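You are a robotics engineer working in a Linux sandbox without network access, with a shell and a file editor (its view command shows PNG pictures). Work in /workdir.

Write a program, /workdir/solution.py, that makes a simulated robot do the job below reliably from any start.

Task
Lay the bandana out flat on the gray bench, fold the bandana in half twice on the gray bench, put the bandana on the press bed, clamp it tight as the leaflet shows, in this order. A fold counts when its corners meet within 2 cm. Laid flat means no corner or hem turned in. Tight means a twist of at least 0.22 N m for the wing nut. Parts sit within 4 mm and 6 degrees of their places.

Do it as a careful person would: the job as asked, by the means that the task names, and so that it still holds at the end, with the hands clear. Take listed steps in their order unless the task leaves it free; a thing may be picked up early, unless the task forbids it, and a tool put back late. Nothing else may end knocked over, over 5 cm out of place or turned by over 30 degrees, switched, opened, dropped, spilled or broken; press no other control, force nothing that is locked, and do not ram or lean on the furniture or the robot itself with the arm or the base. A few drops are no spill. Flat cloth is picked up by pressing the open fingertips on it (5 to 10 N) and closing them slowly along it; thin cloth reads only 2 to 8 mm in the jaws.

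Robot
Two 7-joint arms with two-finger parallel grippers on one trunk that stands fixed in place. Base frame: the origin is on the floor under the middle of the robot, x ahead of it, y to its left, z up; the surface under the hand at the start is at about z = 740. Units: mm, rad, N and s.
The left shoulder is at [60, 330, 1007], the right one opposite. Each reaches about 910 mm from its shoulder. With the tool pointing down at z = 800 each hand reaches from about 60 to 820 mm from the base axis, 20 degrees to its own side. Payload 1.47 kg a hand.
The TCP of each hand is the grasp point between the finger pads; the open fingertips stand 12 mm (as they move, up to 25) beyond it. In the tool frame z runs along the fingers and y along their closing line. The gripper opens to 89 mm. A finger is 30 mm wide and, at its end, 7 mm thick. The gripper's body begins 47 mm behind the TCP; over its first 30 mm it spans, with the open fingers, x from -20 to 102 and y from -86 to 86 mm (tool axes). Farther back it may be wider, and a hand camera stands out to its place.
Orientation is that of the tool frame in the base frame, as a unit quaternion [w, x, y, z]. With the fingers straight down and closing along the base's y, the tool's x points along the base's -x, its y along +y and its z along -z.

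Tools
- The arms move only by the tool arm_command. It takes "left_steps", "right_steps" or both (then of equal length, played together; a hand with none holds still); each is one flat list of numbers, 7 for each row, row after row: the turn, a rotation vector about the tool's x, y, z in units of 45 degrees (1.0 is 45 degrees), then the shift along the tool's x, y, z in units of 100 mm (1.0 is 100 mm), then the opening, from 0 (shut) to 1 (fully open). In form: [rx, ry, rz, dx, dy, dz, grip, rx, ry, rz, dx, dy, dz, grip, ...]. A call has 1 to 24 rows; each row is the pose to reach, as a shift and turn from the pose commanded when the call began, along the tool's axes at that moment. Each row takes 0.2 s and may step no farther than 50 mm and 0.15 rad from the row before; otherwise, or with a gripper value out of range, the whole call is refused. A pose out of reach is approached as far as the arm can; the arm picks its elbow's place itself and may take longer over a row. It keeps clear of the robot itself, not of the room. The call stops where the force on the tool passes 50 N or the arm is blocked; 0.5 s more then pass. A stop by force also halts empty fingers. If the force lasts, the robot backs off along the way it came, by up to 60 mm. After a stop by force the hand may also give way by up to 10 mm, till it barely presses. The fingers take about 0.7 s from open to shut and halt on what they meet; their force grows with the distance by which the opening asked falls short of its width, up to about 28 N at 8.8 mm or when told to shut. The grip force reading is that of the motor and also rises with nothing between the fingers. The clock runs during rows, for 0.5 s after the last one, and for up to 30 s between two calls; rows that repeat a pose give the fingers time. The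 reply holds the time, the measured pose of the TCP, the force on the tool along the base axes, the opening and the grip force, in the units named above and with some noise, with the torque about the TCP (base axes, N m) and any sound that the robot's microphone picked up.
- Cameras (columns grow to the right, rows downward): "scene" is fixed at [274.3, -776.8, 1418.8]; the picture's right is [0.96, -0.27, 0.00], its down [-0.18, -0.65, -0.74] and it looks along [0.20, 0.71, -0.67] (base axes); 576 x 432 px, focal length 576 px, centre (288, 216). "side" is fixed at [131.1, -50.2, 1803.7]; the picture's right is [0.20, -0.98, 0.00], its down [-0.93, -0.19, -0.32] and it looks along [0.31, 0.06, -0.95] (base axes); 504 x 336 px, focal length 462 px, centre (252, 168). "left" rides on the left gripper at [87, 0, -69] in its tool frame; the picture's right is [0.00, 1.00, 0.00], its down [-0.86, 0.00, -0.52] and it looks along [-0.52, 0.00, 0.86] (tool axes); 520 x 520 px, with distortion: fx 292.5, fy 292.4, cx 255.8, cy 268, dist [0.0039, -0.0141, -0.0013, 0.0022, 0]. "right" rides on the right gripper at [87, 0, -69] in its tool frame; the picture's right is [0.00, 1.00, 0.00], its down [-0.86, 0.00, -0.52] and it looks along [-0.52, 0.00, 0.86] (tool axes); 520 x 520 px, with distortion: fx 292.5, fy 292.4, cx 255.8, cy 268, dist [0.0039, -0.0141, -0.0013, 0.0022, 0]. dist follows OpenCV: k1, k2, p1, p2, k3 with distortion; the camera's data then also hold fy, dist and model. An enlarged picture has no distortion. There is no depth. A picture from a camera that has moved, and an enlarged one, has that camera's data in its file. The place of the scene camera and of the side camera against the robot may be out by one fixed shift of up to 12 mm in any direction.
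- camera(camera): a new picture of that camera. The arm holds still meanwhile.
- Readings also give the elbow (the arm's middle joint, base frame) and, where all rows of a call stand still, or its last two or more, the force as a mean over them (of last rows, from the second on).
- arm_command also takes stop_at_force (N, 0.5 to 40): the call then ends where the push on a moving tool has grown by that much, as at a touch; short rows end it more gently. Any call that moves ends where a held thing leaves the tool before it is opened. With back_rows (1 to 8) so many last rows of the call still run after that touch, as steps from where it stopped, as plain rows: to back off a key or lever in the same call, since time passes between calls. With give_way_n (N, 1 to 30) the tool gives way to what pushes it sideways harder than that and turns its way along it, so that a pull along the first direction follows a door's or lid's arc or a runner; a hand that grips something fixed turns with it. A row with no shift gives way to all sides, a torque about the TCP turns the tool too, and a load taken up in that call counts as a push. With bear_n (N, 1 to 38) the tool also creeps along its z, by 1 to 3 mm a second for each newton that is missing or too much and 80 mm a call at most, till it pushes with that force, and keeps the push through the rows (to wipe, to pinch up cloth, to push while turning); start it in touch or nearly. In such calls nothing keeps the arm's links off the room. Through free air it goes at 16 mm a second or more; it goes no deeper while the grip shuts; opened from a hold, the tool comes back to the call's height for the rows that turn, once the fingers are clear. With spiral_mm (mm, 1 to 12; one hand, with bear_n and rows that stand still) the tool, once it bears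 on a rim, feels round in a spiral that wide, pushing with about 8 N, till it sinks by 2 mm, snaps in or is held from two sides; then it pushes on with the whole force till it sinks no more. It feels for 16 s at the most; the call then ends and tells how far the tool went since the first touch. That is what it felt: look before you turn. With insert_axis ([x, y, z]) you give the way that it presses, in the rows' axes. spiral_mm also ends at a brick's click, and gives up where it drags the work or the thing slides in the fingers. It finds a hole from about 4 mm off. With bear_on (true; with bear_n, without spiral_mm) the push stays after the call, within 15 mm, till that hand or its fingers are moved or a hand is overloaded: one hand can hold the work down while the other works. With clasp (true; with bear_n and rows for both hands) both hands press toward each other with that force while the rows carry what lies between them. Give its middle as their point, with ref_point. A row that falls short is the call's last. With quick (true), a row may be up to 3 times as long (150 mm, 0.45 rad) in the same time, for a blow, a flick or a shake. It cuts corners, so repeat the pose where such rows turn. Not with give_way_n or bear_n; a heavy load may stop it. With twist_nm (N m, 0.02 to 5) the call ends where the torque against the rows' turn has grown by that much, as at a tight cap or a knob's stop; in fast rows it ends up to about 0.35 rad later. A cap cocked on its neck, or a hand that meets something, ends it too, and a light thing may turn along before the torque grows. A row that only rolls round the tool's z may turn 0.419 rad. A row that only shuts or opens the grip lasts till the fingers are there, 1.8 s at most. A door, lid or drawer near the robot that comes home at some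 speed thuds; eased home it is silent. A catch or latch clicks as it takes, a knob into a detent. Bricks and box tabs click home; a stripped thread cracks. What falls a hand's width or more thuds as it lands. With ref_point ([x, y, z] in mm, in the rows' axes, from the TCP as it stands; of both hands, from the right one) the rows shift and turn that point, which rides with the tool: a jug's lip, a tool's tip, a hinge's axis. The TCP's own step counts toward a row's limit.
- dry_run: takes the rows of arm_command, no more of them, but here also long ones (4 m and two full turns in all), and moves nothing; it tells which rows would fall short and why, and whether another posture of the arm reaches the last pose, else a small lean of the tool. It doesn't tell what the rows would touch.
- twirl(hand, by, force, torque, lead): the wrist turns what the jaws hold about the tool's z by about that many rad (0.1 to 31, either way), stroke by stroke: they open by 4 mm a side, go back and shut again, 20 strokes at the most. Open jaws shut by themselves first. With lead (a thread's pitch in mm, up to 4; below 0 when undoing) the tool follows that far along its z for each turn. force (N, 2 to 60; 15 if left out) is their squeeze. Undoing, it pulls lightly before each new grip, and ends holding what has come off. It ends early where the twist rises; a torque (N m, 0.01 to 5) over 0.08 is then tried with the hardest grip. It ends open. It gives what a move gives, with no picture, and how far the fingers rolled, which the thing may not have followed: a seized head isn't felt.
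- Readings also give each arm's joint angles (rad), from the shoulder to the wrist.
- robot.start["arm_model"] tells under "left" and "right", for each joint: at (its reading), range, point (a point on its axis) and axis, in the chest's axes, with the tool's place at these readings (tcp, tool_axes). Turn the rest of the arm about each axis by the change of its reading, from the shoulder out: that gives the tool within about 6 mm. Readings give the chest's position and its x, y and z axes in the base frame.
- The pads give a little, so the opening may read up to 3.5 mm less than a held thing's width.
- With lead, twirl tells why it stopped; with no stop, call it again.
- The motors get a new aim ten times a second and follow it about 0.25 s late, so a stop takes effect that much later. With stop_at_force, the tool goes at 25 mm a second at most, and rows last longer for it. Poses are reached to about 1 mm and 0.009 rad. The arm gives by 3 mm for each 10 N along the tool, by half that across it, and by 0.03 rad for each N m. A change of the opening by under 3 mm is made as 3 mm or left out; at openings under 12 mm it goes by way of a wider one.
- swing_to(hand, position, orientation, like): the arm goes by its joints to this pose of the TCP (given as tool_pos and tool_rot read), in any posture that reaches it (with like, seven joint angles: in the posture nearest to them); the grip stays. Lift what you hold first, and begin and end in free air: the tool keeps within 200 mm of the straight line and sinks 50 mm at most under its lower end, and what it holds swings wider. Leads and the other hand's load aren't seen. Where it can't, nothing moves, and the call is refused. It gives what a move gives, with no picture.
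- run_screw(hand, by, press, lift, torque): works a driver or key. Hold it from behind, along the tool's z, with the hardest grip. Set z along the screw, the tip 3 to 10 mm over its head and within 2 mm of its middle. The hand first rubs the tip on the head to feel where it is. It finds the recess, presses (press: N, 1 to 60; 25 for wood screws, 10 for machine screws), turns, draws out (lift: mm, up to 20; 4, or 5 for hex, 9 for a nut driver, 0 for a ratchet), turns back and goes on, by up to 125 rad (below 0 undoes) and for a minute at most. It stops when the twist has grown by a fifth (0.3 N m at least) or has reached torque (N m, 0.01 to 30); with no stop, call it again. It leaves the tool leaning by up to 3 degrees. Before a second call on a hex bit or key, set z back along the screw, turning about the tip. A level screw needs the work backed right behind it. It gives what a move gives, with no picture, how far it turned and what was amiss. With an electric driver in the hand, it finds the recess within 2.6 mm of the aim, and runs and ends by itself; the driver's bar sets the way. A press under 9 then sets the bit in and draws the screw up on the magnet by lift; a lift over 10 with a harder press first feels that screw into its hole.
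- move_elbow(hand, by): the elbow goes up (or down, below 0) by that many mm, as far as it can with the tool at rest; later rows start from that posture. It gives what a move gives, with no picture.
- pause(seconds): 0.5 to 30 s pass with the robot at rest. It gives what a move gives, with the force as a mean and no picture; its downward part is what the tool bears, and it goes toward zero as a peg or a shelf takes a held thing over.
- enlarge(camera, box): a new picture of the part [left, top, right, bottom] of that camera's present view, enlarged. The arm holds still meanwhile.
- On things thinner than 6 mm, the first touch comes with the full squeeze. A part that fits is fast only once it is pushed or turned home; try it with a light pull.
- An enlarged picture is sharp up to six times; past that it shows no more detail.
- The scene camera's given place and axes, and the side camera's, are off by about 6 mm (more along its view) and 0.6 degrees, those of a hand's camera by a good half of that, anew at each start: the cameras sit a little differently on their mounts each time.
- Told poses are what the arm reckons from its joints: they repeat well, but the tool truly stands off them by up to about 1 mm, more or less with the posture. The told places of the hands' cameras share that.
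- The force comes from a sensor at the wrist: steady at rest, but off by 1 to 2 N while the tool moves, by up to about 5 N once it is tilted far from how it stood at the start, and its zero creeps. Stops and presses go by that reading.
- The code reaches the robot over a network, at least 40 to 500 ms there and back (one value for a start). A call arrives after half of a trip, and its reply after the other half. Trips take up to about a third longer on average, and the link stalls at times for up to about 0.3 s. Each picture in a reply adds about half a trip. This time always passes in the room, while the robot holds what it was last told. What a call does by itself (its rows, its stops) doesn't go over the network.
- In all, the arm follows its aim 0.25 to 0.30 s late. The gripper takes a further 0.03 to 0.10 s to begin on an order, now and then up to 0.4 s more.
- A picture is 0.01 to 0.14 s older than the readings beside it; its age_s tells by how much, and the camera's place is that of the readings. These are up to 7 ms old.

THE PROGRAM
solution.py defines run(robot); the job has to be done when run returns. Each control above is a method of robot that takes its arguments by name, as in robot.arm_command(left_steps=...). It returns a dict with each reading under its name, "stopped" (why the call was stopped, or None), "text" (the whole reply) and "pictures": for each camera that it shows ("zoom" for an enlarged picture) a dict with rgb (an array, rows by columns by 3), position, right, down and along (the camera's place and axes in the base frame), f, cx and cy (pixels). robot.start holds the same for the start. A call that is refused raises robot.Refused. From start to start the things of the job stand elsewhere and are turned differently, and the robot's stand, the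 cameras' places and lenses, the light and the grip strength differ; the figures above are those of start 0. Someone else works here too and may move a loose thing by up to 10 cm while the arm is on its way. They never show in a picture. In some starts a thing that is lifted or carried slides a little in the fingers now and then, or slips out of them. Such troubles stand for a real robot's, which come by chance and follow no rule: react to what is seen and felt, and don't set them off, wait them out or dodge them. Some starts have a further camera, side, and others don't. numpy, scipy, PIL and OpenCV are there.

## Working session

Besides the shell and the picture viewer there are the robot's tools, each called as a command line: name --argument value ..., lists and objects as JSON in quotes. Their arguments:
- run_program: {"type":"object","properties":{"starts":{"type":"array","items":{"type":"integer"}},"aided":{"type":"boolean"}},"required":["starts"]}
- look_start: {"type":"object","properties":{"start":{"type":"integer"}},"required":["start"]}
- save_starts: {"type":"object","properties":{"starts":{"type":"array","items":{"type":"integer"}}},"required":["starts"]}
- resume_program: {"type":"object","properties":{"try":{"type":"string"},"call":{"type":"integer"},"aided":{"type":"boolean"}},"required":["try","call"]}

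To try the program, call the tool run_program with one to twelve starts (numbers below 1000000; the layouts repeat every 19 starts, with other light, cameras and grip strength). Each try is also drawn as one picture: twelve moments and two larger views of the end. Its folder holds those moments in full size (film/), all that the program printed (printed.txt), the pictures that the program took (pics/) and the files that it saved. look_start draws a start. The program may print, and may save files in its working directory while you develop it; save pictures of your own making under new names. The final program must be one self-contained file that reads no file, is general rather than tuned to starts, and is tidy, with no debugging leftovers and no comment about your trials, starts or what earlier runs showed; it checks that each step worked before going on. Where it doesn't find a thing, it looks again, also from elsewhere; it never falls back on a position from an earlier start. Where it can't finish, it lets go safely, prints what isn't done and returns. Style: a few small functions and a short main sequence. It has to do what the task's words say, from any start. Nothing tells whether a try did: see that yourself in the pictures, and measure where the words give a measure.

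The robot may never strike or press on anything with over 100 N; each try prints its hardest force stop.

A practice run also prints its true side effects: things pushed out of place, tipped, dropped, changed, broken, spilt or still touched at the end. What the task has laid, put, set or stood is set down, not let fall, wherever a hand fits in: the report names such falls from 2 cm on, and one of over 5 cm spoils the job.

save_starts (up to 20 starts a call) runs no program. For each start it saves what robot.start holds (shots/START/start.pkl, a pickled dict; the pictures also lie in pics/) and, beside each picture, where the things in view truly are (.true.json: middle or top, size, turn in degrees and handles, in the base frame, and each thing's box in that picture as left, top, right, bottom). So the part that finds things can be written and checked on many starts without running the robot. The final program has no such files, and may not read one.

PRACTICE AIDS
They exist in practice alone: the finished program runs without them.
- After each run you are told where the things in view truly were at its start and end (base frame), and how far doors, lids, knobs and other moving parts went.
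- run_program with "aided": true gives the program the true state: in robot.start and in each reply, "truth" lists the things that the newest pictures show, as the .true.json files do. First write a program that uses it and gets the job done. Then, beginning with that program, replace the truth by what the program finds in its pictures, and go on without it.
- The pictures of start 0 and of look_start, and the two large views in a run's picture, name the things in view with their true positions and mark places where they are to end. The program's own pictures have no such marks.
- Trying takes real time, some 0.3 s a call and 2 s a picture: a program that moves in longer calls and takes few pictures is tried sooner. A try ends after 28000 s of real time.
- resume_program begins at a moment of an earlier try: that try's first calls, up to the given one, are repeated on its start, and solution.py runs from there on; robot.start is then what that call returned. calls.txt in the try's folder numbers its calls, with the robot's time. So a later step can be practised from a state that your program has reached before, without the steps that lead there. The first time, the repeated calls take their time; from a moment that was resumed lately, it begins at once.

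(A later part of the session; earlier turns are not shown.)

```bash
cd /workdir && cat src/a_base.py
```

```text
import cv2
import numpy as np
from scipy.spatial.transform import Rotation

BENCH = 740.0
TIP = 25.0                      # shut fingertips beyond the TCP
WIDE = 89.0
HANDS = ('left', 'right')
SIDE = {'left': 1, 'right': -1}
UP = np.array([0.0, 0.0, 1.0])
LENS = np.array([87.0, 0.0, -69.0 - TIP])


class Trouble(Exception):
    """A step did not work out."""


# ---------------------------------------------------------------- geometry

def norm(v):
    return float(np.linalg.norm(v))


def unit(v):
    return np.asarray(v, float) / max(norm(v), 1e-9)


def heading(v):
    return float(np.degrees(np.arctan2(v[1], v[0])))


def way(deg):
    return np.array([np.cos(np.radians(deg)), np.sin(np.radians(deg))])


def nearest(angle, ref, period=180):
    return ref + (angle - ref + period / 2) % period - period / 2


def pose(xy, z, yaw, grip, tilt=0.0, roll=0.0):
    """Place of the shut fingertips. Yaw 0 has the camera toward the robot, tilt below 0 raises it."""
    return np.array([xy[0], xy[1], z, yaw, tilt, roll, grip], float)


def axes(p):
    return Rotation.from_euler('ZYX', [p[3], -p[4], p[5]], degrees=True).as_matrix() @ np.diag([-1.0, 1.0, -1.0])


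def but(p, dz=0.0, **values):
    p = np.array(p, float)
    for name, value in values.items():
        p[{'xy': slice(0, 2), 'xyz': slice(0, 3), 'z': 2, 'yaw': 3, 'tilt': 4, 'roll': 5, 'grip': 6}[name]] = value
    p[2] += dz
    return p


def view_pose(xy, height, yaw, grip=WIDE, tilt=-13.0):
    """The pose whose camera stands that high over a point of the bench."""
    p = pose(xy, BENCH + height, yaw, grip, tilt)
    p[:3] -= axes(p) @ LENS
    return p


def rise(opening):
    """How far open fingertips stand back from shut ones."""
    return float(np.interp(opening, [0, 24, 44, 60, 76, 89], [0, 0.5, 2.5, 5, 9, 13]))


# ---------------------------------------------------------------- the arms

class Chain:
    """Kinematics of one arm."""

    def __init__(self, model, chest):
        self.at, self.range = np.array(model['at']), np.array(model['range'])
        self.points, self.tcp = np.array(model['point']) + chest, np.array(model['tcp']) + chest
        self.axes = np.array([unit(a) for a in model['axis']])
        self.tool = Rotation.from_matrix(np.array(model['tool_axes']).T).as_matrix()
        self.tcp, self.shoulder = self.tcp + TIP * self.tool[:, 2], self.points[0]

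    def forward(self, q):
        rot, shift, points, axs = np.eye(3), np.zeros(3), [], []
        for axis, point, angle in zip(self.axes, self.points, q - self.at):
            points.append(rot @ point + shift)
            axs.append(rot @ axis)
            step = cv2.Rodrigues(axis * angle)[0]
            shift, rot = shift + rot @ (point - step @ point), rot @ step
        return rot @ self.tcp + shift, rot @ self.tool, np.array(points), np.array(axs)

    def posture(self, p):
        """Joint angles with the elbow up for a pose, or None."""
        goal, weight = axes(p), np.array([1, 1, 0.05, 1, 1, 1, 1])
        q = np.array([np.radians(heading(p[:3] - 250 * goal[:, 2] - self.points[0])) * self.axes[0][2], 0.3, 0, 2, 0, 0.85, 0])
        _, rot, _, axs = self.forward(q)
        q[6] = cv2.Rodrigues(goal @ rot.T)[0].ravel() @ axs[6]
        for _ in range(30):
            pos, rot, points, axs = self.forward(q)
            error = np.r_[(p[:3] - pos) / 300, cv2.Rodrigues(goal @ rot.T)[0].ravel()]
            if norm(error) < 2e-3:
                return q
            jac = np.vstack([np.cross(axs, pos - points).T / 300, axs.T]) * weight
            dq = weight * (jac.T @ np.linalg.solve(jac @ jac.T + 1e-3 * np.eye(6), error))
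            q = q + dq * min(1, 0.5 / abs(dq).max())
            q[6] = nearest(q[6], 0, 2 * np.pi)
            q[:6] = np.clip(q[:6], self.range[:6, 0] + 0.05, self.range[:6, 1] - 0.05)
        return None

    def stretch(self, p):
        """Distance from the shoulder to the wrist."""
        along = axes(p)[:, 2]
        arm = p[:3] - (247 + TIP) * along - self.shoulder
        return norm(arm - 76 * unit(arm - (arm @ along) * along))

    def leaning(self, p):
        """The pose, leant just enough to come within reach."""
        out = heading(p[:3] - self.shoulder) - p[3]
        sign = 1 if self.stretch(p) > 400 else -1
        for lean in range(0, 48, 2):
            leant = p + sign * lean * np.r_[0, 0, 0, 0, way(out), 0]
            if 158 < self.stretch(leant) < 632:
                break
        return leant

    def body(self, p):
        """Balls that cover the arm and the hand, as middles and radii."""
        q = self.posture(p)
        if q is None:
            raise Trouble('a pose is out of reach')
        points, rot = self.forward(q)[2], axes(p)
        links = [(points[3], points[4], 55), (points[4], points[6], 50), (points[6], p[:3] - 110 * rot[:, 2], 55),
                 (p[:3] - 110 * rot[:, 2], p[:3] - 20 * rot[:, 2], 35), (p[:3] - 130 * rot[:, 2], p[:3] + rot @ (LENS + [10, 0, -10]), 30)]
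        return np.array([np.r_[a + (b - a) * k, radius] for a, b, radius in links for k in np.linspace(0, 1, 6)])


class Arms:
    """Moves the hands through poses and keeps their readings."""

    def __init__(self, robot):
        self.robot = robot
        chest = np.array(robot.start['chest position'])
        self.chain = {h: Chain(robot.start['arm_model'][h], chest) for h in HANDS}
        self.at = {h: pose((0, 0), 0, 180 * SIDE[h], WIDE) for h in HANDS}
        self.rot, self.width, self.force, self.torque = {}, {}, {}, {}
        self.lens_shift = {h: np.zeros(3) for h in HANDS}
        self.take(robot.start)

    def take(self, reply):
        for h in HANDS:
            w, x, y, z = reply[h + '_tool_rot']
            self.rot[h] = Rotation.from_quat([x, y, z, w]).as_matrix()
            yaw, pitch, roll = Rotation.from_matrix(self.rot[h] @ np.diag([-1.0, 1.0, -1.0])).as_euler('ZYX', degrees=True)
            self.at[h] = but(self.at[h], xyz=reply[h + '_tool_pos'] + TIP * self.rot[h][:, 2], yaw=nearest(yaw, self.at[h][3], 360), tilt=-pitch, roll=roll)
            self.width[h] = reply[h + '_width']
            self.force[h], self.torque[h] = np.array(reply[h + '_wrist_force']), np.array(reply[h + '_torque'])
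        self.reply = reply
        return reply

    def row(self, h, p):
        turn = Rotation.from_matrix(self.rot[h].T @ axes(p)).as_rotvec() / (np.pi / 4)
        shift = self.rot[h].T @ (p[:3] - TIP * axes(p)[:, 2] - self.at[h][:3]) + [0, 0, TIP]
        return [*map(float, turn), *map(float, shift / 100), float(np.clip(p[6] / WIDE, 0, 1))]

    def play(self, rows, **options):
        """Runs rows, each a dict of poses by hand; tells whether they all ran."""
        while rows:
            count = next((i for i, row in enumerate(rows[:24]) if any(abs(p[3] - self.at[h][3]) > 165 for h, p in row.items())), 24)
            part, rows = rows[:count], rows[count:]
            steps = {h + '_steps': [v for row in part for v in self.row(h, row[h])] for h in part[0]}
            reply = self.robot.arm_command(**steps, **options)
            for h, p in part[-1].items():
                self.at[h] = p.copy()
            self.take(reply)
            if reply['stopped']:
                return False
            if 'bear_n' not in options and any(norm(self.at[h][:3] - p[:3]) > 25 or abs(self.at[h][3] - p[3]) > 12 for h, p in part[-1].items()):
                raise Trouble('a hand fell short of its goal')
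        return True

    def travel(self, *legs, step=38.0, turn=6.5, **options):
        """Moves along straight legs, each a dict of poses by hand."""
        now, rows = {h: self.at[h] for leg in legs for h in leg}, []
        for leg in legs:
            goal = {**now, **leg}
            count = int(np.ceil(max(1, *(max(norm((goal[h] - p)[:3]) / step, abs(goal[h] - p)[3:6].sum() / turn) for h, p in now.items()))))
            rows += [{h: but(p + (goal[h] - p) * i / count, grip=goal[h][6]) for h, p in now.items()} for i in range(1, count + 1)]
            now = goal
        return self.play([{h: self.chain[h].leaning(p) for h, p in row.items()} for row in rows], **options)

    def go(self, h, *poses, **options):
        return self.travel(*({h: p} for p in poses), **options)

    def touch(self, h, depth, force=3.0, step=2.0):
        """Goes down till the hand, or what it holds, meets something; tells whether it did."""
        return not self.go(h, but(self.at[h], dz=-depth), step=step, stop_at_force=force)

    def grip(self, h, *openings):
        self.play([{h: but(self.at[h], grip=opening)} for opening in openings])

    def twist(self, h, stages, **options):
        """Runs stages of (degrees clockwise about the hand's own axis, degrees a row, sinking, opening); tells whether they all ran."""
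        rows, angle, depth = [], 0.0, 0.0
        for degrees, step, sinking, opening in stages:
            count, depth = int(np.ceil(abs(degrees) / step)) or 1, depth + sinking
            rows += [[0, 0, (angle + degrees * k / count) / 45, 0, 0, depth / 100, opening / WIDE] for k in range(1, count + 1)]
            angle += degrees
        self.at[h] = but(self.at[h], yaw=self.at[h][3] - (min(r[2] for r in rows) + max(r[2] for r in rows)) * 22.5, grip=stages[-1][3])
        return not self.take(self.robot.arm_command(**{h + '_steps': [float(v) for row in rows for v in row]}, **options))['stopped']

    def swing(self, h, p):
        """Goes by the joints to a pose, in the posture with the elbow up."""
        x, y, z, w = map(float, Rotation.from_matrix(axes(p)).as_quat())
        like = self.chain[h].posture(p)
        if like is None:
            raise Trouble('a pose is out of reach')
        reply = self.robot.swing_to(hand=h, position=list(map(float, p[:3] - TIP * axes(p)[:, 2])), orientation=[w, x, y, z], like=list(map(float, like)))
        self.at[h] = but(p, grip=self.at[h][6])
        self.take(reply)

    def gap(self, poses):
        """Clearance between the two arms in these poses."""
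        a, b = (self.chain[h].body(self.chain[h].leaning(poses.get(h, self.at[h]))) for h in HANDS)
        return (np.linalg.norm(a[:, None, :3] - b[None, :, :3], axis=2) - a[:, None, 3] - b[None, :, 3]).min()

    def yaw_range(self, h, xy):
        middle = heading(np.asarray(xy)[:2] - self.chain[h].points[0][:2]) + 180 * SIDE[h]
        return middle - 160, middle + 160

    def picture(self, h, box=(0, 0, 520, 520)):
        picture = Picture(self.robot.enlarge(camera=h, box=[int(v) for v in box])['pictures']['zoom'])
        picture.place += self.rot[h] @ self.lens_shift[h]
        return picture

    def close_up(self, h, points, margin=6):
        """An enlarged picture that takes in these points."""
        seen = (np.asarray(points) - self.at[h][:3]) @ self.rot[h] - LENS
        pixels = 292 * np.c_[seen[:, 1], seen @ [-0.856, 0, -0.517]] / (seen @ [-0.517, 0, 0.856])[:, None] + [256, 268]
        half = np.clip(np.ptp(pixels, axis=0).max() / 2 + margin, 44, 260)
        middle = np.clip((pixels.min(0) + pixels.max(0)) / 2, half, 520 - half)
        return self.picture(h, np.r_[middle - half, middle + half])


# ---------------------------------------------------------------- pictures

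class Picture:
    """A picture with its camera's place."""

    def __init__(self, data):
        self.rgb, self.place = data['rgb'], np.array(data['position'], float)
        self.rot = np.array([data['right'], data['down'], data['along']], float)
        self.lens = np.array([[data['f'], 0, data['cx'] - 0.5], [0, data['f'], data['cy'] - 0.5], [0, 0, 1]])

    def pixel(self, points):
        seen = (np.asarray(points) - self.place) @ (self.lens @ self.rot).T
        return seen[..., :2] / seen[..., 2:]

    def ray(self, pixel):
        return unit(np.linalg.solve(self.lens @ self.rot, [pixel[0], pixel[1], 1.0]))

    def on_level(self, pixel, z):
        ray = self.ray(pixel)
        return (self.place + ray * (z - self.place[2]) / ray[2])[:2]


class Plan:
    """A picture redrawn to scale on a level plane; columns run along x, rows along y."""

    def __init__(self, picture, middle, half, z=BENCH, scale=1.0):
        self.picture, self.z, self.scale = picture, z, scale
        self.origin = np.asarray(middle, float)[:2] - half
        size = np.int32(np.ones(2) * half * 2 * scale)
        warp = picture.lens @ picture.rot @ np.c_[np.eye(3)[:, :2] / scale, np.r_[self.origin, z] - picture.place]
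        flags = cv2.INTER_CUBIC | cv2.WARP_INVERSE_MAP
        self.rgb = cv2.warpPerspective(picture.rgb, warp, tuple(size), flags=flags).astype(np.float32)
        self.seen = cv2.warpPerspective(np.ones(picture.rgb.shape[:2], np.uint8), warp, tuple(size), flags=cv2.WARP_INVERSE_MAP) > 0
        smooth = cv2.GaussianBlur(self.rgb, (0, 0), 1.0) + 3
        self.warmth, self.light = np.log(smooth[..., 0] / smooth[..., 2]), smooth.mean(axis=2)
        self.grid = self.xy(np.stack(np.meshgrid(np.arange(size[0]), np.arange(size[1])), axis=-1))

    def xy(self, pixels):
        return np.asarray(pixels, float) / self.scale + self.origin

    def index(self, xy):
        cols, rows = np.int32(np.round((np.asarray(xy)[..., :2] - self.origin) * self.scale)).T
        return np.clip(rows, 0, self.seen.shape[0] - 1), np.clip(cols, 0, self.seen.shape[1] - 1)

    def outlines(self, mask):
        found = cv2.findContours(mask.astype(np.uint8), cv2.RETR_EXTERNAL, cv2.CHAIN_APPROX_NONE)[0]
        return sorted((self.xy(c[:, 0]) for c in found), key=area, reverse=True)

    def fill(self, outline):
        return cv2.fillPoly(np.zeros(self.seen.shape, np.uint8), [np.int32(np.round((outline - self.origin) * self.scale))], 1) > 0


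def area(outline):
    return cv2.contourArea(np.float32(outline))


def morph(mask, kind, size):
    return cv2.morphologyEx(mask.astype(np.uint8), kind, cv2.getStructuringElement(cv2.MORPH_ELLIPSE, (size, size))) > 0


def box_of(outline):
    """Middle, length, width and heading of the smallest box round an outline."""
    middle, (a, b), angle = cv2.minAreaRect(np.float32(outline))
    return np.array(middle), max(a, b), min(a, b), angle if a >= b else angle + 90
```

```bash
cd /workdir && cat src/e_parts.py
```

```text
# ---------------------------------------------------------------- handling the parts

BED, STUD_TOP, STUDS_APART, PITCH = 756.0, 825.0, 280.0, 1.25
# Width between the jaws, height of the face that is looked at, and how high the fingertips grip over what the part lies on.
PARTS = {'collar': (22, 6, 0), 'plate': (14, 14, 1), 'puck': (38, 18, 2), 'bar': (28, 16, 3), 'washer': (24, 2, 0), 'nut': (16, 8, 0.5)}
LONG = ('plate', 'bar')
# Where to look, from the middle of the press: the parts board and all round it, the free bench, and the press.
TILES = [(x, y) for x in (-130, 50, 230) for y in (570, 730, 890)] + [(x, y) for x in (-120, 70) for y in (400, 230, 60, -110)]
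WIDE_TILES = [(0, 820), (0, 650), (0, 480), (0, 280), (0, 0)]


def square(xy, z, half):
    return [[xy[0] + a * half, xy[1] + b * half, z] for a in (-1, 1) for b in (-1, 1)]


def likely(plan, kind):
    """Where a plan has the colour of a kind of part."""
    if kind == 'collar':
        return cv2.blur(plan.light, (25, 25)) < 0.75 * cv2.blur(plan.light, (81, 81))
    if kind in ('washer', 'nut'):
        return plan.seen
    wood = plan.warmth > np.median(plan.warmth[plan.seen]) + 0.15
    return morph(morph(wood, cv2.MORPH_CLOSE, int(25 * plan.scale) | 1), cv2.MORPH_ERODE, int((50 if kind == 'plate' else 8) * plan.scale) | 1)


class Shop:
    """Finds the press's parts and moves them: the left hand fetches them to a spot between the arms, the right one mounts them."""

    def __init__(self, arms, press):
        self.arms, self.press = arms, press
        self.spot = np.array([min(press[0] - 30, 470), press[1] + 260])
        self.mounted, self.busy, self.under = [], None, 0.0

    def hop(self, h, goal, clear=820.0):
        """Goes up, across on the robot's side of the leaflet, and down, while the other hand makes room."""
        arms, other = self.arms, HANDS[h == 'left']
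        legs = self.route(h, goal, clear)
        if self.busy != h:
            away = self.route(other, pose(self.press + [-40, 250 + 400 * SIDE[other]], 900, 135 * SIDE[other] + 45, 40), 880)
            legs = away[:-2] + [{**leg, **away[-1]} for leg in legs]
        self.busy = h
        if not arms.travel(*legs, turn=7):
            raise Trouble('a hand was stopped on its way')

    def route(self, h, goal, clear):
        now, lane = self.arms.at[h], self.press[0] - 10
        z = max(now[2], goal[2], clear)
        legs = [but(now, z=z), but(goal, z=z), goal]
        if abs(now[1] - goal[1]) > 120 or abs(now[3] - goal[3]) > 30 and max(now[0], goal[0]) > lane + 160:
            legs[1:1] = [but(p, xy=[min(p[0], lane), p[1]]) for p in legs[:2]]
        return [{h: p} for p, before in zip(legs, [now + 2] + legs) if norm(p - before) > 1 or p is goal]

    def facing(self, h, xy, z):
        """The yaw from which a hand looks at a place."""
        yaws = (180, 270) if h == 'left' else (-90, -180)
        return min(yaws, key=lambda y: abs(self.arms.chain[h].leaning(pose(xy + 110 * way(y), z, y, 0))[4:6]).sum())

    def closer(self, h, kind, xy, z, yaw=None):
        """Fits a part's outline from straight above; None if it is not there."""
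        for _ in range(3):
            turn = self.facing(h, xy, z + 66) if yaw is None else yaw
            self.hop(h, pose(xy + 87 * way(turn), z + 66, turn, 40), 845 if xy[1] < self.press[1] + 120 else 0)
            plan = Plan(self.arms.close_up(h, square(xy, z, 32), 0), xy, 38, z, 3 if kind == 'nut' else 6)
            match = Match(plan, kind, sizes=(0.98,) if kind == 'nut' else (0.96, 1.0, 1.04))
            match.plan, match.z = plan, z
            log('CLOSER', h, kind, '%.2f' % match.score, match.xy, 'off %.1f' % norm(match.xy - xy), match.angle, [s is match.shape for s in SHAPES[kind]].index(True), match.size)
            if match.score < (0.42 if kind == 'nut' else 0.55):
                return None
            if norm(match.xy - xy) < (11 if kind == 'nut' else 7) or yaw is not None:
                return match
            xy = match.xy

    def calibrate(self, h, kind, xy, z):
        """Looks at a round thing from opposite sides, which shows how the camera sits on the hand; returns its place."""
        for _ in range(3):
            views = [self.closer(h, kind, xy, z, yaw * SIDE[h]) for yaw in ((90, 270) if h == 'left' else (270, 90))]
            if all(views) and norm(views[0].xy - views[1].xy) < 24:
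                xy = (views[0].xy + views[1].xy) / 2
                self.arms.lens_shift[h] += self.arms.rot[h].T @ np.r_[xy - views[1].xy, 0]
                log('CALIBRATED', h, xy, self.arms.lens_shift[h])
                return xy
        raise Trouble('a camera could not be checked')

    def examine(self, h, kind, xy, angle=0.0, floor=BENCH):
        """A close look at a part that lies about here; a long part is placed by its two holes."""
        z = floor + PARTS[kind][1]
        if kind not in LONG:
            return self.closer(h, kind, xy, z)
        ends = []
        for s in (-1, 1):
            ends.append(self.closer(h, 'hole', xy + s * STUDS_APART / 2 * way(angle), z))
            if not ends[-1]:
                return None
        if abs(norm(ends[1].xy - ends[0].xy) - STUDS_APART) < 5:
            ends[0].xy, ends[0].angle = (ends[0].xy + ends[1].xy) / 2, heading(ends[1].xy - ends[0].xy)
            return ends[0]

    def scan(self, h, kind, xy):
        """Looks for a part round a place."""
        long, rel = kind in LONG, xy - self.press
        floor = BENCH + (12 if rel[1] > 500 else 0 if rel[1] > 120 else 16)
        z, half = floor + PARTS[kind][1], 280 if long else 125
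        self.hop(h, view_pose(xy, 430, 270 * SIDE[h], 40) if long else view_pose(xy, 330, self.facing(h, xy, 960), 40))
        plan = Plan(self.arms.close_up(h, square(xy, z, half - 5), 0), xy, half, z, 0.4 if long else 1.6)
        x, y = np.moveaxis(plan.grid - self.press, 2, 0)
        allowed = likely(plan, kind) & (x > -212) & ((x < 185) | (y > 480) | (y < 0))
        for place in self.mounted * (not long):
            allowed &= np.linalg.norm(plan.grid - place, axis=2) > 45
        for _ in range(3):
            match = Match(plan, kind, allowed)
            log('TILE', kind, rel, '%.2f' % match.score, match.xy, match.angle)
            if match.score < 0.36:
                return None
            check = match if long else Match(Plan(self.arms.close_up(h, square(match.xy, z, 30), 0), match.xy, 34, z, 3), kind)
            log('CHECK', '%.2f' % check.score)
            if check.score > (0.4 if kind == 'nut' else 0.48):
                return self.examine(h, kind, match.xy, match.angle, floor)
            allowed &= np.linalg.norm(plan.grid - match.xy, axis=2) > 15

    def search(self, kind, hint):
        """Looks for a part where it is expected and then ever farther off; returns the hand that found it, and the part."""
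        tiles = sorted(self.press + (WIDE_TILES if kind in LONG else TILES), key=lambda xy: norm(xy - hint))
        for xy in [np.clip(hint, self.press + [-130, -110], self.press + [230 if hint[1] > self.press[1] + 560 else 70, 890]), *tiles, *tiles[:4]]:
            h = HANDS[int(xy[1] < self.press[1] + 200)]
            part = self.scan(h, kind, xy)
            if part:
                return h, part
        raise Missing('no %s is to be seen' % kind)

    def free_grip(self, h, kind, part, tried):
        """The place and yaw at which the open fingers find the most room beside a part."""
        arms, width = self.arms, 44 if kind == 'nut' else PARTS[kind][0]
        if kind in LONG:
            return pose(part.xy, part.z, nearest(part.angle, 180 * SIDE[h]), width + 14)
        plan, (low, high), options = part.plan, arms.yaw_range(h, part.xy), []
        clutter = abs(np.log(plan.light / np.median(plan.light[plan.seen]))) * 0.7 + abs(plan.warmth - np.median(plan.warmth[plan.seen]))
        finger = np.array([[a, s * (width / 2 + b)] for a in np.linspace(-16, 16, 9) for b in (2, 7, 13) for s in (-1, 1)])
        usual = 270 if part.xy[0] > self.press[0] + 130 and kind == 'nut' else 180
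        for yaw in (y * SIDE[h] for y in range(90, 315, 15) if low < y * SIDE[h] < high):
            p = pose(part.xy, part.z, yaw, width + 12)
            index = plan.index(part.xy + finger @ [way(yaw), way(yaw + 90)])
            cost = 20 * np.maximum(clutter[index] * plan.seen[index] - 0.3, 0).mean() + abs(arms.chain[h].leaning(p)[5]) / 3
            options.append((cost + abs(abs(yaw) - usual) / 150 + sum(abs(nearest(yaw, y) - y) < 40 for y in tried), p))
        return min(options, key=lambda o: o[0])[1]

    def pick(self, h, kind, grip, height=20.0, on_peg=0.0):
        """Feels for what the part lies on, grips it and lifts it."""
        arms, (width, _, over) = self.arms, PARTS[kind]
        self.hop(h, but(grip, dz=height), grip[2] + 45)
        arms.touch(h, height + 35, step=2.5)
        floor = arms.at[h][2] + rise(grip[6]) - 1
        raised = on_peg * (floor > BENCH + 5)
        p = but(grip, z=floor + over + raised + 0.7 - rise(width))
        if kind == 'washer' and not raised:
            arms.play([{h: but(arms.at[h], grip=w)} for w in (32, 32, 32, 28, 24, 20, 0, 0)], bear_n=6)
        else:
            arms.play([{h: but(p, grip=w)} for w in (grip[6], grip[6], grip[6] - 5, grip[6] - 10, 0, 0)])
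        log('PICK', h, kind, 'floor %.1f' % floor, arms.at[h], arms.width[h], arms.force[h])
        self.under = arms.at[h][2] + 0.1 * arms.force[h][2] - floor - raised + PARTS[kind][1] * (kind == 'plate')
        arms.go(h, but(arms.at[h], dz=10), but(arms.at[h], dz=36), step=13)
        self.check_hold(h, kind)

    def check_hold(self, h, kind):
        width = self.arms.width[h]
        if not (1.5 < width < 44 if kind == 'nut' else abs(width - PARTS[kind][0]) < 3.5):
            raise Trouble('the %s is not in the hand' % kind)

    def let_off(self, h, depth=0.0):
        """Lowers whatever the hand holds till it stands, and lets go."""
        arms = self.arms
        if depth and arms.width[h] > 1:
            arms.touch(h, depth, step=2.5)
        width, p = arms.width[h], arms.at[h]
        arms.play([{h: but(p, grip=width + more, dz=dz)} for more, dz in ((4, 0), (12, 0), (12, 0), (12, 10), (12, 40))])

    def carry(self, h, place, yaw):
        low, high = self.arms.yaw_range(h, place)
        over_press = self.arms.at[h][1] < self.press[1] + 120
        self.hop(h, pose(place, BENCH + self.under + 12, np.clip(yaw, low + 10, high - 10), 0), over_press * (STUD_TOP + self.under + 10))
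        self.let_off(h, 30)

    def stand_up(self, nut, yaw):
        """Takes a lying nut by its wing tips and tips the hand till the nut stands."""
        arms, upright = self.arms, pose(self.spot, BENCH + 60, 70, 0)
        self.pick('left', 'nut', pose(nut.xy + 9 * way(nut.angle), nut.z, yaw, 50), 5)
        arms.go('left', but(arms.at['left'], z=upright[2]), upright, but(upright, tilt=-72), but(upright, tilt=-72, z=BENCH + 32), turn=7)
        self.let_off('left', 22)
        arms.go('left', but(upright, dz=30, grip=arms.at['left'][6]), turn=7)

    def bring(self, kind, hint, place, tried):
        """Finds a part and sets it down at a place on the free bench, a nut standing."""
        h, part = self.search(kind, hint)
        grip = self.free_grip(h, kind, part, tried)
        on_peg = 0 if tried else {'collar': 6, 'washer': 7}.get(kind, 0)
        tried.append(grip[3])
        self.pick(h, kind, grip, on_peg=on_peg)
        self.carry(h, place, 180 * SIDE[h] if kind in LONG else grip[3] + (nearest(-70 - part.angle, 0, 360) if kind == 'nut' else 0))
        nut = kind == 'nut' and self.examine('left', kind, place)
        if nut and nut.shape is not STANDING:
            low, high = self.arms.yaw_range('left', nut.xy)
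            yaw = nearest(nut.angle + 180, (low + high) / 2, 360)
            if low < yaw < high:
                self.stand_up(nut, yaw)

    def recover(self, trouble):
        """Sets down what a hand may still hold; returns where that hand is."""
        arms, h = self.arms, self.busy
        log('RECOVER', trouble, h, arms.at[h], arms.width[h])
        if arms.width[h] > 1 and arms.at[h][6] == 0 and arms.at[h][1] < self.press[1] + 120:
            self.carry(h, self.spot, arms.at[h][3])
        else:
            self.let_off(h, arms.at[h][2] - BENCH + 5 if arms.at[h][6] == 0 else 0)
        return arms.at[h][:2].copy()

    def handle(self, kind, hint, mount=None, place=None, there=False):
        """Brings a part to the spot and has it mounted; after a miss or a slip it looks for the part and starts over."""
        place, hint, tried = self.spot if place is None else place, self.press + hint, []
        for _ in range(7):
            try:
                if not there:
                    self.bring(kind, hint, place, tried)
                if not mount:
                    return None
                there, hint = False, place
                part = self.examine('right', kind, place + [0, 10] * (kind == 'nut'), floor=BENCH + 3 * (kind == 'nut')) if kind != 'nut' else self.examine('right', kind, place, floor=BENCH + 3)
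                if part and (kind != 'nut' or part.shape is STANDING):
                    return mount(part)
            except Trouble as trouble:
                hint = self.recover(trouble)
                there = bool(mount) and norm(hint - place) < 25
        raise Missing('the %s could not be mounted' % kind)


class Missing(Exception):
    """The job cannot go on."""


# ---------------------------------------------------------------- building the press

def slip_on(shop, kind, place, yaw, top, seat):
    """What mounts a part: it lowers the part over a pin, whose top is that high, and returns the height of its underside."""
    arms = shop.arms

    def underside():
        return arms.at['right'][2] - shop.under

    def mount(part):
        shop.pick('right', kind, pose(part.xy, part.z, nearest(part.angle, yaw) if kind in LONG else yaw, PARTS[kind][0] + 10), 3 if kind != 'plate' else 18)
        shop.hop('right', pose(place, top + shop.under + 3, yaw, 0), max(top, STUD_TOP) + shop.under + 8)
        log('ABOVE', place, arms.at['right'], arms.width['right'])
        if arms.touch('right', 10, 5, 1.0) and underside() > top - 3:
            log('RIM', underside(), arms.force['right'])
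            arms.play(2 * [{'right': arms.at['right']}], bear_n=5, spiral_mm=3)
            log('SPIRAL', underside(), arms.force['right'])
        log('ON', arms.at['right'], arms.force['right'], arms.torque['right'])
        if underside() < top - 3:
            arms.touch('right', underside() - seat + (-1 if kind == 'washer' else 4), 6, 4.0)
        log('SEAT', kind, '%.1f %.1f' % (seat, underside()), arms.force['right'], arms.torque['right'], arms.width['right'])
        shop.check_hold('right', kind)
        if underside() > min(seat + 9, top - 3):
            raise Trouble('the %s does not go on' % kind)
        level = underside()
        shop.let_off('right')
        shop.mounted.append(place)
        return level
    return mount


def turn_nut(arms, strokes, torque, step=23):
    """Turns the nut between the open fingers by half turns; tells whether its twist reached the torque."""
    for k in range(strokes):
        if step > 20:
            ok = arms.twist('right', [(0, 1, 0, 22), (0, 1, 0, 0), (180, step, 0, 0), (0, 1, PITCH / 2, 22), (0, 1, 0, 48), (-180, 23, 0, 48)], twist_nm=torque)
        else:
            ok = arms.twist('right', [(0, 1, 0, 22), (0, 1, 0, 0), (180, step, 0, 0)], twist_nm=torque)
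            log('TWIST', arms.torque['right'].round(3).tolist(), arms.at['right'][3], arms.width['right'])
            ok = ok and arms.twist('right', [(0, 1, PITCH / 2, 22), (0, 1, 0, 48), (-180, 23, 0, 48)])
        log('STROKE', k, ok, arms.at['right'], arms.force['right'], arms.torque['right'].round(3).tolist(), arms.width['right'], arms.reply['stopped'])
        if not ok:
            return True
    return False


def start_nut(shop, stud, seat):
    """What mounts a nut: it starts the nut on a stud and runs it down to a height; returns the hand's pose round it."""
    arms = shop.arms

    def mount(nut):
        shop.pick('right', 'nut', pose(nut.xy, nut.z, nearest(nut.angle + 90, -110), 28), 12)
        shop.hop('right', pose(stud, STUD_TOP + shop.under + 3, -40, 0), STUD_TOP + shop.under + 10)
        arms.touch('right', 12, 3, 1.0)
        log('NUT touch', arms.at['right'], shop.under, arms.force['right'])
        arms.twist('right', [(0, 1, 0, 0)] * 4 + [(250, 15, 0, 0)], bear_n=4, twist_nm=0.15)
        log('NUT first', arms.at['right'], arms.force['right'], arms.torque['right'], arms.reply['stopped'])
        shop.check_hold('right', 'nut')
        underside = arms.at['right'][2] - shop.under
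        if underside > STUD_TOP - 4:
            raise Trouble('the nut does not go on')
        shop.mounted.append(stud)
        arms.twist('right', [(0, 1, -1, 22), (0, 1, 0, 48), (-180, 23, 0, 48)])
        turn_nut(arms, int(round((STUD_TOP - 7 - seat) / PITCH * 2)), 0.12)
    return mount
```

```bash
cd /workdir && cat e.py mk.sh src/z_debug.py sum.sh show.sh
```

```text
DEBUG_CLOTH = False; CAP = 1700
def noise(shop):
    arms = shop.arms
    shop.hop('right', pose(shop.spot, 830, -90, 0))
    for d, ax in ((0, 3), (0.5, 3), (-0.5, 3), (2, 3), (-2, 4), (8, 5), (-3, 5)):
        out = []
        for k in range(6):
            p0 = arms.at['right'].copy(); row = [0.] * 7; row[ax] = d / 100
            arms.take(arms.robot.arm_command(right_steps=row)); out.append((arms.at['right'] - p0)[:3].round(1).tolist())
        log('NOISE', d, ax, out)
def washers(shop):
    arms = shop.arms
    shop.mounted += [shop.press + [x, 685] for x in (-85, 85)]
    shop.handle('washer', [115, 555])
    xy = shop.spot; ok = False
    for k in range(20):
        v = k % 5
        if not ok or k % 4 == 0: xy = shop.closer('right', 'washer', xy, 742).xy
        g = pose(xy, 748, -90 - 30 * (k // 5), 32); shop.hop('right', g, 0); arms.touch('right', 15, 3, 2); p = arms.at['right'].copy()
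        if v == 0: arms.go('right', but(p, dz=-1.5)); arms.grip('right', 28, 24, 20, 0, 0)
        if v == 1: arms.play([{'right': but(p, grip=w)} for w in (32, 32, 32, 28, 24, 20, 0, 0)], bear_n=5)
        if v == 2: arms.play([{'right': but(p, grip=w)} for w in (32, 32, 32, 32, 28, 24, 20, 0, 0)], bear_n=12)
        if v == 3: arms.play([{'right': but(p, grip=w)} for w in (32, 32, 32, 28, 25, 21, 21)], bear_n=7)
        if v == 4: arms.go('right', but(p, dz=-3)); arms.grip('right', 0, 0)
        z, f, w = arms.at['right'][2], arms.force['right'][2], arms.width['right']
        arms.go('right', but(arms.at['right'], dz=12), step=6); ok = arms.width['right'] > 18; w2 = arms.width['right']; ff = arms.reply['right_finger_force']
        if ok: arms.touch('right', 20, 2.5, 1.5)
        log('WASHER', v, 'touch %.1f shut %.1f F %.1f w %.1f -> %.1f ff %.0f down %.1f' % (p[2], z, f, w, w2, ff, arms.at['right'][2]))
        arms.grip('right', 28, 32); xy = arms.at['right'][:2].copy(); arms.go('right', but(arms.at['right'], dz=8))
def job(robot):
    arms, press, ang = begin(robot)
    shop = Shop(arms, press)
    if which(robot) == 6: shop.spot[1] -= 90; noise(shop)
    else: clear_cloth(arms, press)
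    studs = [shop.calibrate('right', 'stud', press + s * 140 * way(ang), STUD_TOP) for s in (-1, 1)]
    h, c = shop.search('collar', press + [-85, 685]); shop.calibrate('left', 'collar', c.xy, c.z)
    if which(robot) == 6: return washers(shop)
    middle, along = np.mean(studs, axis=0), heading(studs[1] - studs[0]) - 180
    shop.handle('plate', [0, 615])
    for stud in studs: shop.handle('collar', [0, 685], slip_on(shop, 'collar', stud, -90, STUD_TOP, BED), press + [-130, 180])
    z = shop.handle('plate', [0, 260], slip_on(shop, 'plate', middle, along, STUD_TOP, BED + 6), there=True); log('LEVEL', z)
    z = shop.handle('puck', [-125, 555], slip_on(shop, 'puck', middle, -180, z + 28, z + 14)); log('LEVEL', z)
    z = shop.handle('bar', [0, 750], slip_on(shop, 'bar', middle, along, STUD_TOP, z + 18)); log('LEVEL', z)
    for stud in studs: log('LEVEL', shop.handle('washer', [115, 555], slip_on(shop, 'washer', stud, -90, STUD_TOP, z + 16)))
    shop.handle('nut', [-130, 650], start_nut(shop, studs[0], z + 18)); first = arms.at['right'].copy(); arms.go('right', but(first, dz=40))
    shop.handle('nut', [230, 650], start_nut(shop, studs[1], z + 18))
    step = 23 if which(robot) == 0 else 9
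    turn_nut(arms, 12, 0.3, step); arms.grip('right', 22, 48); arms.go('right', but(arms.at['right'], dz=40))
    shop.hop('right', first, 860); turn_nut(arms, 12, 0.3, step); arms.grip('right', 22, 48); arms.go('right', but(arms.at['right'], dz=40))
    arms.go('right', pose(middle + [0, 130], 830, -270, WIDE, -50)); arms.picture('right')
cd /workdir; cat src/*.py ${1:-e.py} > solution.py; python3 -m py_compile solution.py && date

# ---- debug layer
import time as _t, pickle as _pk, traceback as _tb
np.set_printoptions(precision=1, suppress=True, linewidth=200)
def log(*a):
    with open('log.txt', 'a') as f: print(*a, file=f)
class Spy:
    def __init__(s, r): s.r = r; s.start = r.start; s.Refused = r.Refused; s.n = 0; s.truth = r.start.get('truth') or []; s.t0 = _t.time()
    def __getattr__(s, name):
        def call(**kw):
            try: r = getattr(s.r, name)(**kw)
            except s.r.Refused as e:
                log('REFUSED', name, e); raise
            s.n += 1
            if _t.time() - s.t0 > CAP and not getattr(s, 'capped', 0): s.capped = 1; raise SystemError('time cap')
            hs = [h for h in HANDS if h + '_steps' in kw or kw.get('hand') == h]
            if r.get('pictures'):
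                s.truth = r.get('truth') or []
                p = list(r['pictures'].values())[0]
                ok, jpg = cv2.imencode('.png', p['rgb'])
                _pk.dump(({**p, 'rgb': None}, s.truth, kw, jpg.tobytes() if False else None), open('p%03d.pkl' % s.n, 'wb'))
                cv2.imwrite('p%03d.png' % s.n, p['rgb'][..., ::-1])
                c = s.thing('bandana')
                log(s.n, 'pic', kw['camera'][0], *([np.int32(c[0]['own_corners']).tolist(), c[0]['lies_open'], c[0]['top_z']] if c and DEBUG_CLOTH else []))
            elif 'clock' in r:
                extra = [l for l in r['text'].split('\n') if not l.startswith(('left_', 'right_', 'chest', 'clock', 'left joints', 'right joints'))]
                opt = {k: v for k, v in kw.items() if k not in ('left_steps', 'right_steps', 'position', 'orientation', 'like', 'hand')}
                log(s.n, name[:5], r['clock'], '%ds' % (_t.time() - s.t0), opt or '', *[f"{h[0]}{r[h+'_tool_pos']} F{r[h+'_wrist_force']} T{r[h+'_torque'][2]} w{r[h+'_width']} q{np.round(r[h+'_joint angles'],1)[[2,6]]}" for h in hs], ' | '.join(extra)[:200])
            return r
        return call
    def thing(s, name): return [t for t in s.truth if t['name'] == name]
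DEBUG_CLOTH = True
CAP = 1500
def dump(name, img): cv2.imwrite(name + '.png', np.clip(img, 0, 255).astype(np.uint8)[..., ::-1])
def show_cloth(yard, outline, found=(), grips=None, tag='c'):
    plan, spy = yard.plan, yard.arms.robot
    im = np.ascontiguousarray(plan.rgb.clip(0, 255).astype(np.uint8)); px = lambda p: tuple(np.int32(np.round((np.array(p[:2]) - plan.origin) * plan.scale)).tolist())
    for p in outline[::3]: cv2.circle(im, px(p), 0, (0, 0, 255), -1)
    for c in found:
        cv2.circle(im, px(c.xy), 5, (0, 255, 0), 1); cv2.putText(im, '%.1f' % c.score, px(c.xy - 22 * c.inward - [12, -4]), 0, 0.6, (0, 255, 0), 2)
    for h, p in (grips or {}).items(): cv2.line(im, px(p[:2] - 15 * way(p[3])), px(p[:2] + 15 * way(p[3])), (255, 0, 255), 3); cv2.putText(im, h[0], px(p[:2] - 40 * way(p[3])), 0, 0.7, (255, 0, 255), 2)
    t = spy.thing('bandana')
    for k, p in enumerate(t[0]['own_corners'] if t else []):
        q = plan.picture.on_level(plan.picture.pixel(p), plan.z)
        cv2.circle(im, px(q), 3, (255, 0, 0), -1); cv2.putText(im, str(k), px(q + [5, 5]), 0, 0.5, (255, 0, 0), 1)
    cv2.putText(im, '%s %.2f' % (getattr(yard, 'how', ''), area(outline) / CLOTH ** 2), (400, 560), 0, 1, (255, 255, 0), 2); yard.how = ''; dump('%s%03d' % (tag, spy.n), im[70:-70, 70:-70])
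    _pk.dump((outline, t), open('%s%03d.pkl' % (tag, spy.n), 'wb'))
MODEL = {'left': {'at': [1.24826, -0.57561, -0.84317, 2.17608, -0.42534, 1.38771, -2.56773], 'range': [[-3.05433, 3.05433], [-2.02458, 2.05949], [-3.05433, 3.05433], [-0.05236, 3.15905], [-3.05433, 3.05433], [-1.65806, 3.10669], [-3.05433, 3.05433]], 'point': [[60.0, 330.0, 0.0], [60.0, 330.0, 0.0], [9.5, 481.3, 245.8], [55.9, 465.9, 264.8], [366.9, 302.9, 272.7], [366.9, 302.9, 272.7], [430.8, 261.5, 175.9]], 'axis': [[0.0, 0.0, -1.0], [0.9485, 0.3169, 0.0], [0.1725, -0.5163, -0.8389], [0.4323, 0.8049, -0.4065], [-0.826, 0.5343, 0.1796], [0.543, 0.8397, -0.0006], [-0.0018, 0.0019, 1.0]], 'slides': [False, False, False, False, False, False, False], 'tcp': [431.1, 261.2, 26.1], 'tool_axes': [[-1.0, 0.0002, -0.0018], [0.0002, 1.0, -0.0019], [0.0018, -0.0019, -1.0]]}, 'right': {'at': [0.97442, -0.18151, -0.45326, 1.96524, -0.08133, 1.34094, -2.59618], 'range': [[-3.05433, 3.05433], [-2.02458, 2.05949], [-3.05433, 3.05433], [-0.05236, 3.15905], [-3.05433, 3.05433], [-1.65806, 3.10669], [-3.05433, 3.05433]], 'point': [[60.0, -330.0, 0.0], [60.0, -330.0, 0.0], [30.3, -373.7, 288.2], [75.4, -348.3, 296.7], [378.7, -171.3, 293.8], [378.7, -171.3, 293.8], [443.6, -131.8, 196.8]], 'axis': [[0.0, 0.0, 1.0], [-0.8273, 0.5617, 0.0], [-0.1014, -0.1493, 0.9836], [-0.5019, 0.8613, 0.079], [0.832, 0.5058, -0.2281], [-0.5195, 0.8545, -0.0001], [-0.0002, -0.0003, -1.0]], 'slides': [False, False, False, False, False, False, False], 'tcp': [443.6, -131.8, 47.0], 'tool_axes': [[-1.0, -0.0009, 0.0002], [-0.0009, 1.0, -0.0003], [-0.0002, -0.0003, -1.0]]}}
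def run(robot):
    if 'arm_model' not in robot.start: robot.start['arm_model'] = MODEL
    try: job(Spy(robot))
    except Exception: log(_tb.format_exc()); print('exception, see log')
def resumed(robot):
    arms = Arms(robot)
    p = arms.at['left']; cam = p[:3] + axes(p) @ LENS
    press = np.array([cam[0] + 15, cam[1] - 310])
    yard = Yard(arms, press); log('press', press)
    return arms, yard
def corner_log(tag, spy):
    t = spy.thing('bandana')
    if t:
        c = np.array(t[0]['own_corners']); d = np.linalg.norm(c[:, None] - c[None], axis=2)
        log('CORNERS', tag, np.int32(c).tolist(), 'd01 %.0f d23 %.0f d03 %.0f d12 %.0f max %.0f top %.0f' % (d[0, 1], d[2, 3], d[0, 3], d[1, 2], d.max(), t[0]['top_z']))
STARTS = {0: [431, 261], 1: [446, 346], 2: [438, 468], 3: [403, 229], 4: [389, 366], 5: [427, 414], 6: [427, 425], 7: [430, 444], 8: [412, 491], 9: [436, 470], 10: [391, 248], 11: [484, 371], 12: [487, 400], 13: [472, 362], 14: [476, 242], 15: [396, 239], 16: [483, 420], 17: [503, 266], 18: [366, 282]}
def which(robot): return min(STARTS, key=lambda i: norm(np.array(STARTS[i]) - robot.start['left_tool_pos'][:2]))
def truth_log(spy, name):
    log('TRUTH', name, [(t['centre'], t['yaw'], t['tilt']) for t in spy.thing(name)])
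def clear_cloth(arms, press):
    yard = Yard(arms, press); xy = yard.look().mean(0)
    arms.travel({'left': yard.rest('left')})
    arms.go('right', pose(xy, 900, -180, WIDE), pose(xy, 830, -180, WIDE)); arms.touch('right', 95, 8, 4); arms.grip('right', 0, 0)
    arms.go('right', pose(xy, 1150, -180, 0), pose(press + [-20, -290], 1150, -180, 0), pose(press + [-20, -290], 780, -180, 0), pose(press + [-20, -290], 780, -180, WIDE))
    arms.grip('right', WIDE, WIDE); arms.go('right', but(arms.at['right'], z=950))
def begin(robot):
    arms = Arms(robot)
    for h in HANDS: arms.swing(h, pose((420, 300 * SIDE[h]), 1050, 180 * SIDE[h], WIDE))
    press, ang = find_press(arms); log('press', press, ang)
    return arms, press, ang
#!/bin/bash
# sum.sh regex [nth-last]: one line per start
cd /workdir; n=$(ls runs | cut -d_ -f1 | sort -u | tail -${2:-1} | head -1)
for d in $(ls -dv runs/${n}_*); do echo "${d#runs/}: $(grep -E "$1" $d/log.txt | cut -c1-${W:-60} | tr '\n' ';')"; done
#!/bin/bash
# show.sh cols size pattern [nth-last batch]
cd /workdir; n=$(ls runs | cut -d_ -f1 | sort -u | tail -${4:-1} | head -1)
python3 mont.py v/a.png $1 $2 $(for d in $(ls -dv runs/${n}_*); do ls -v $d/$3.png; done)
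```

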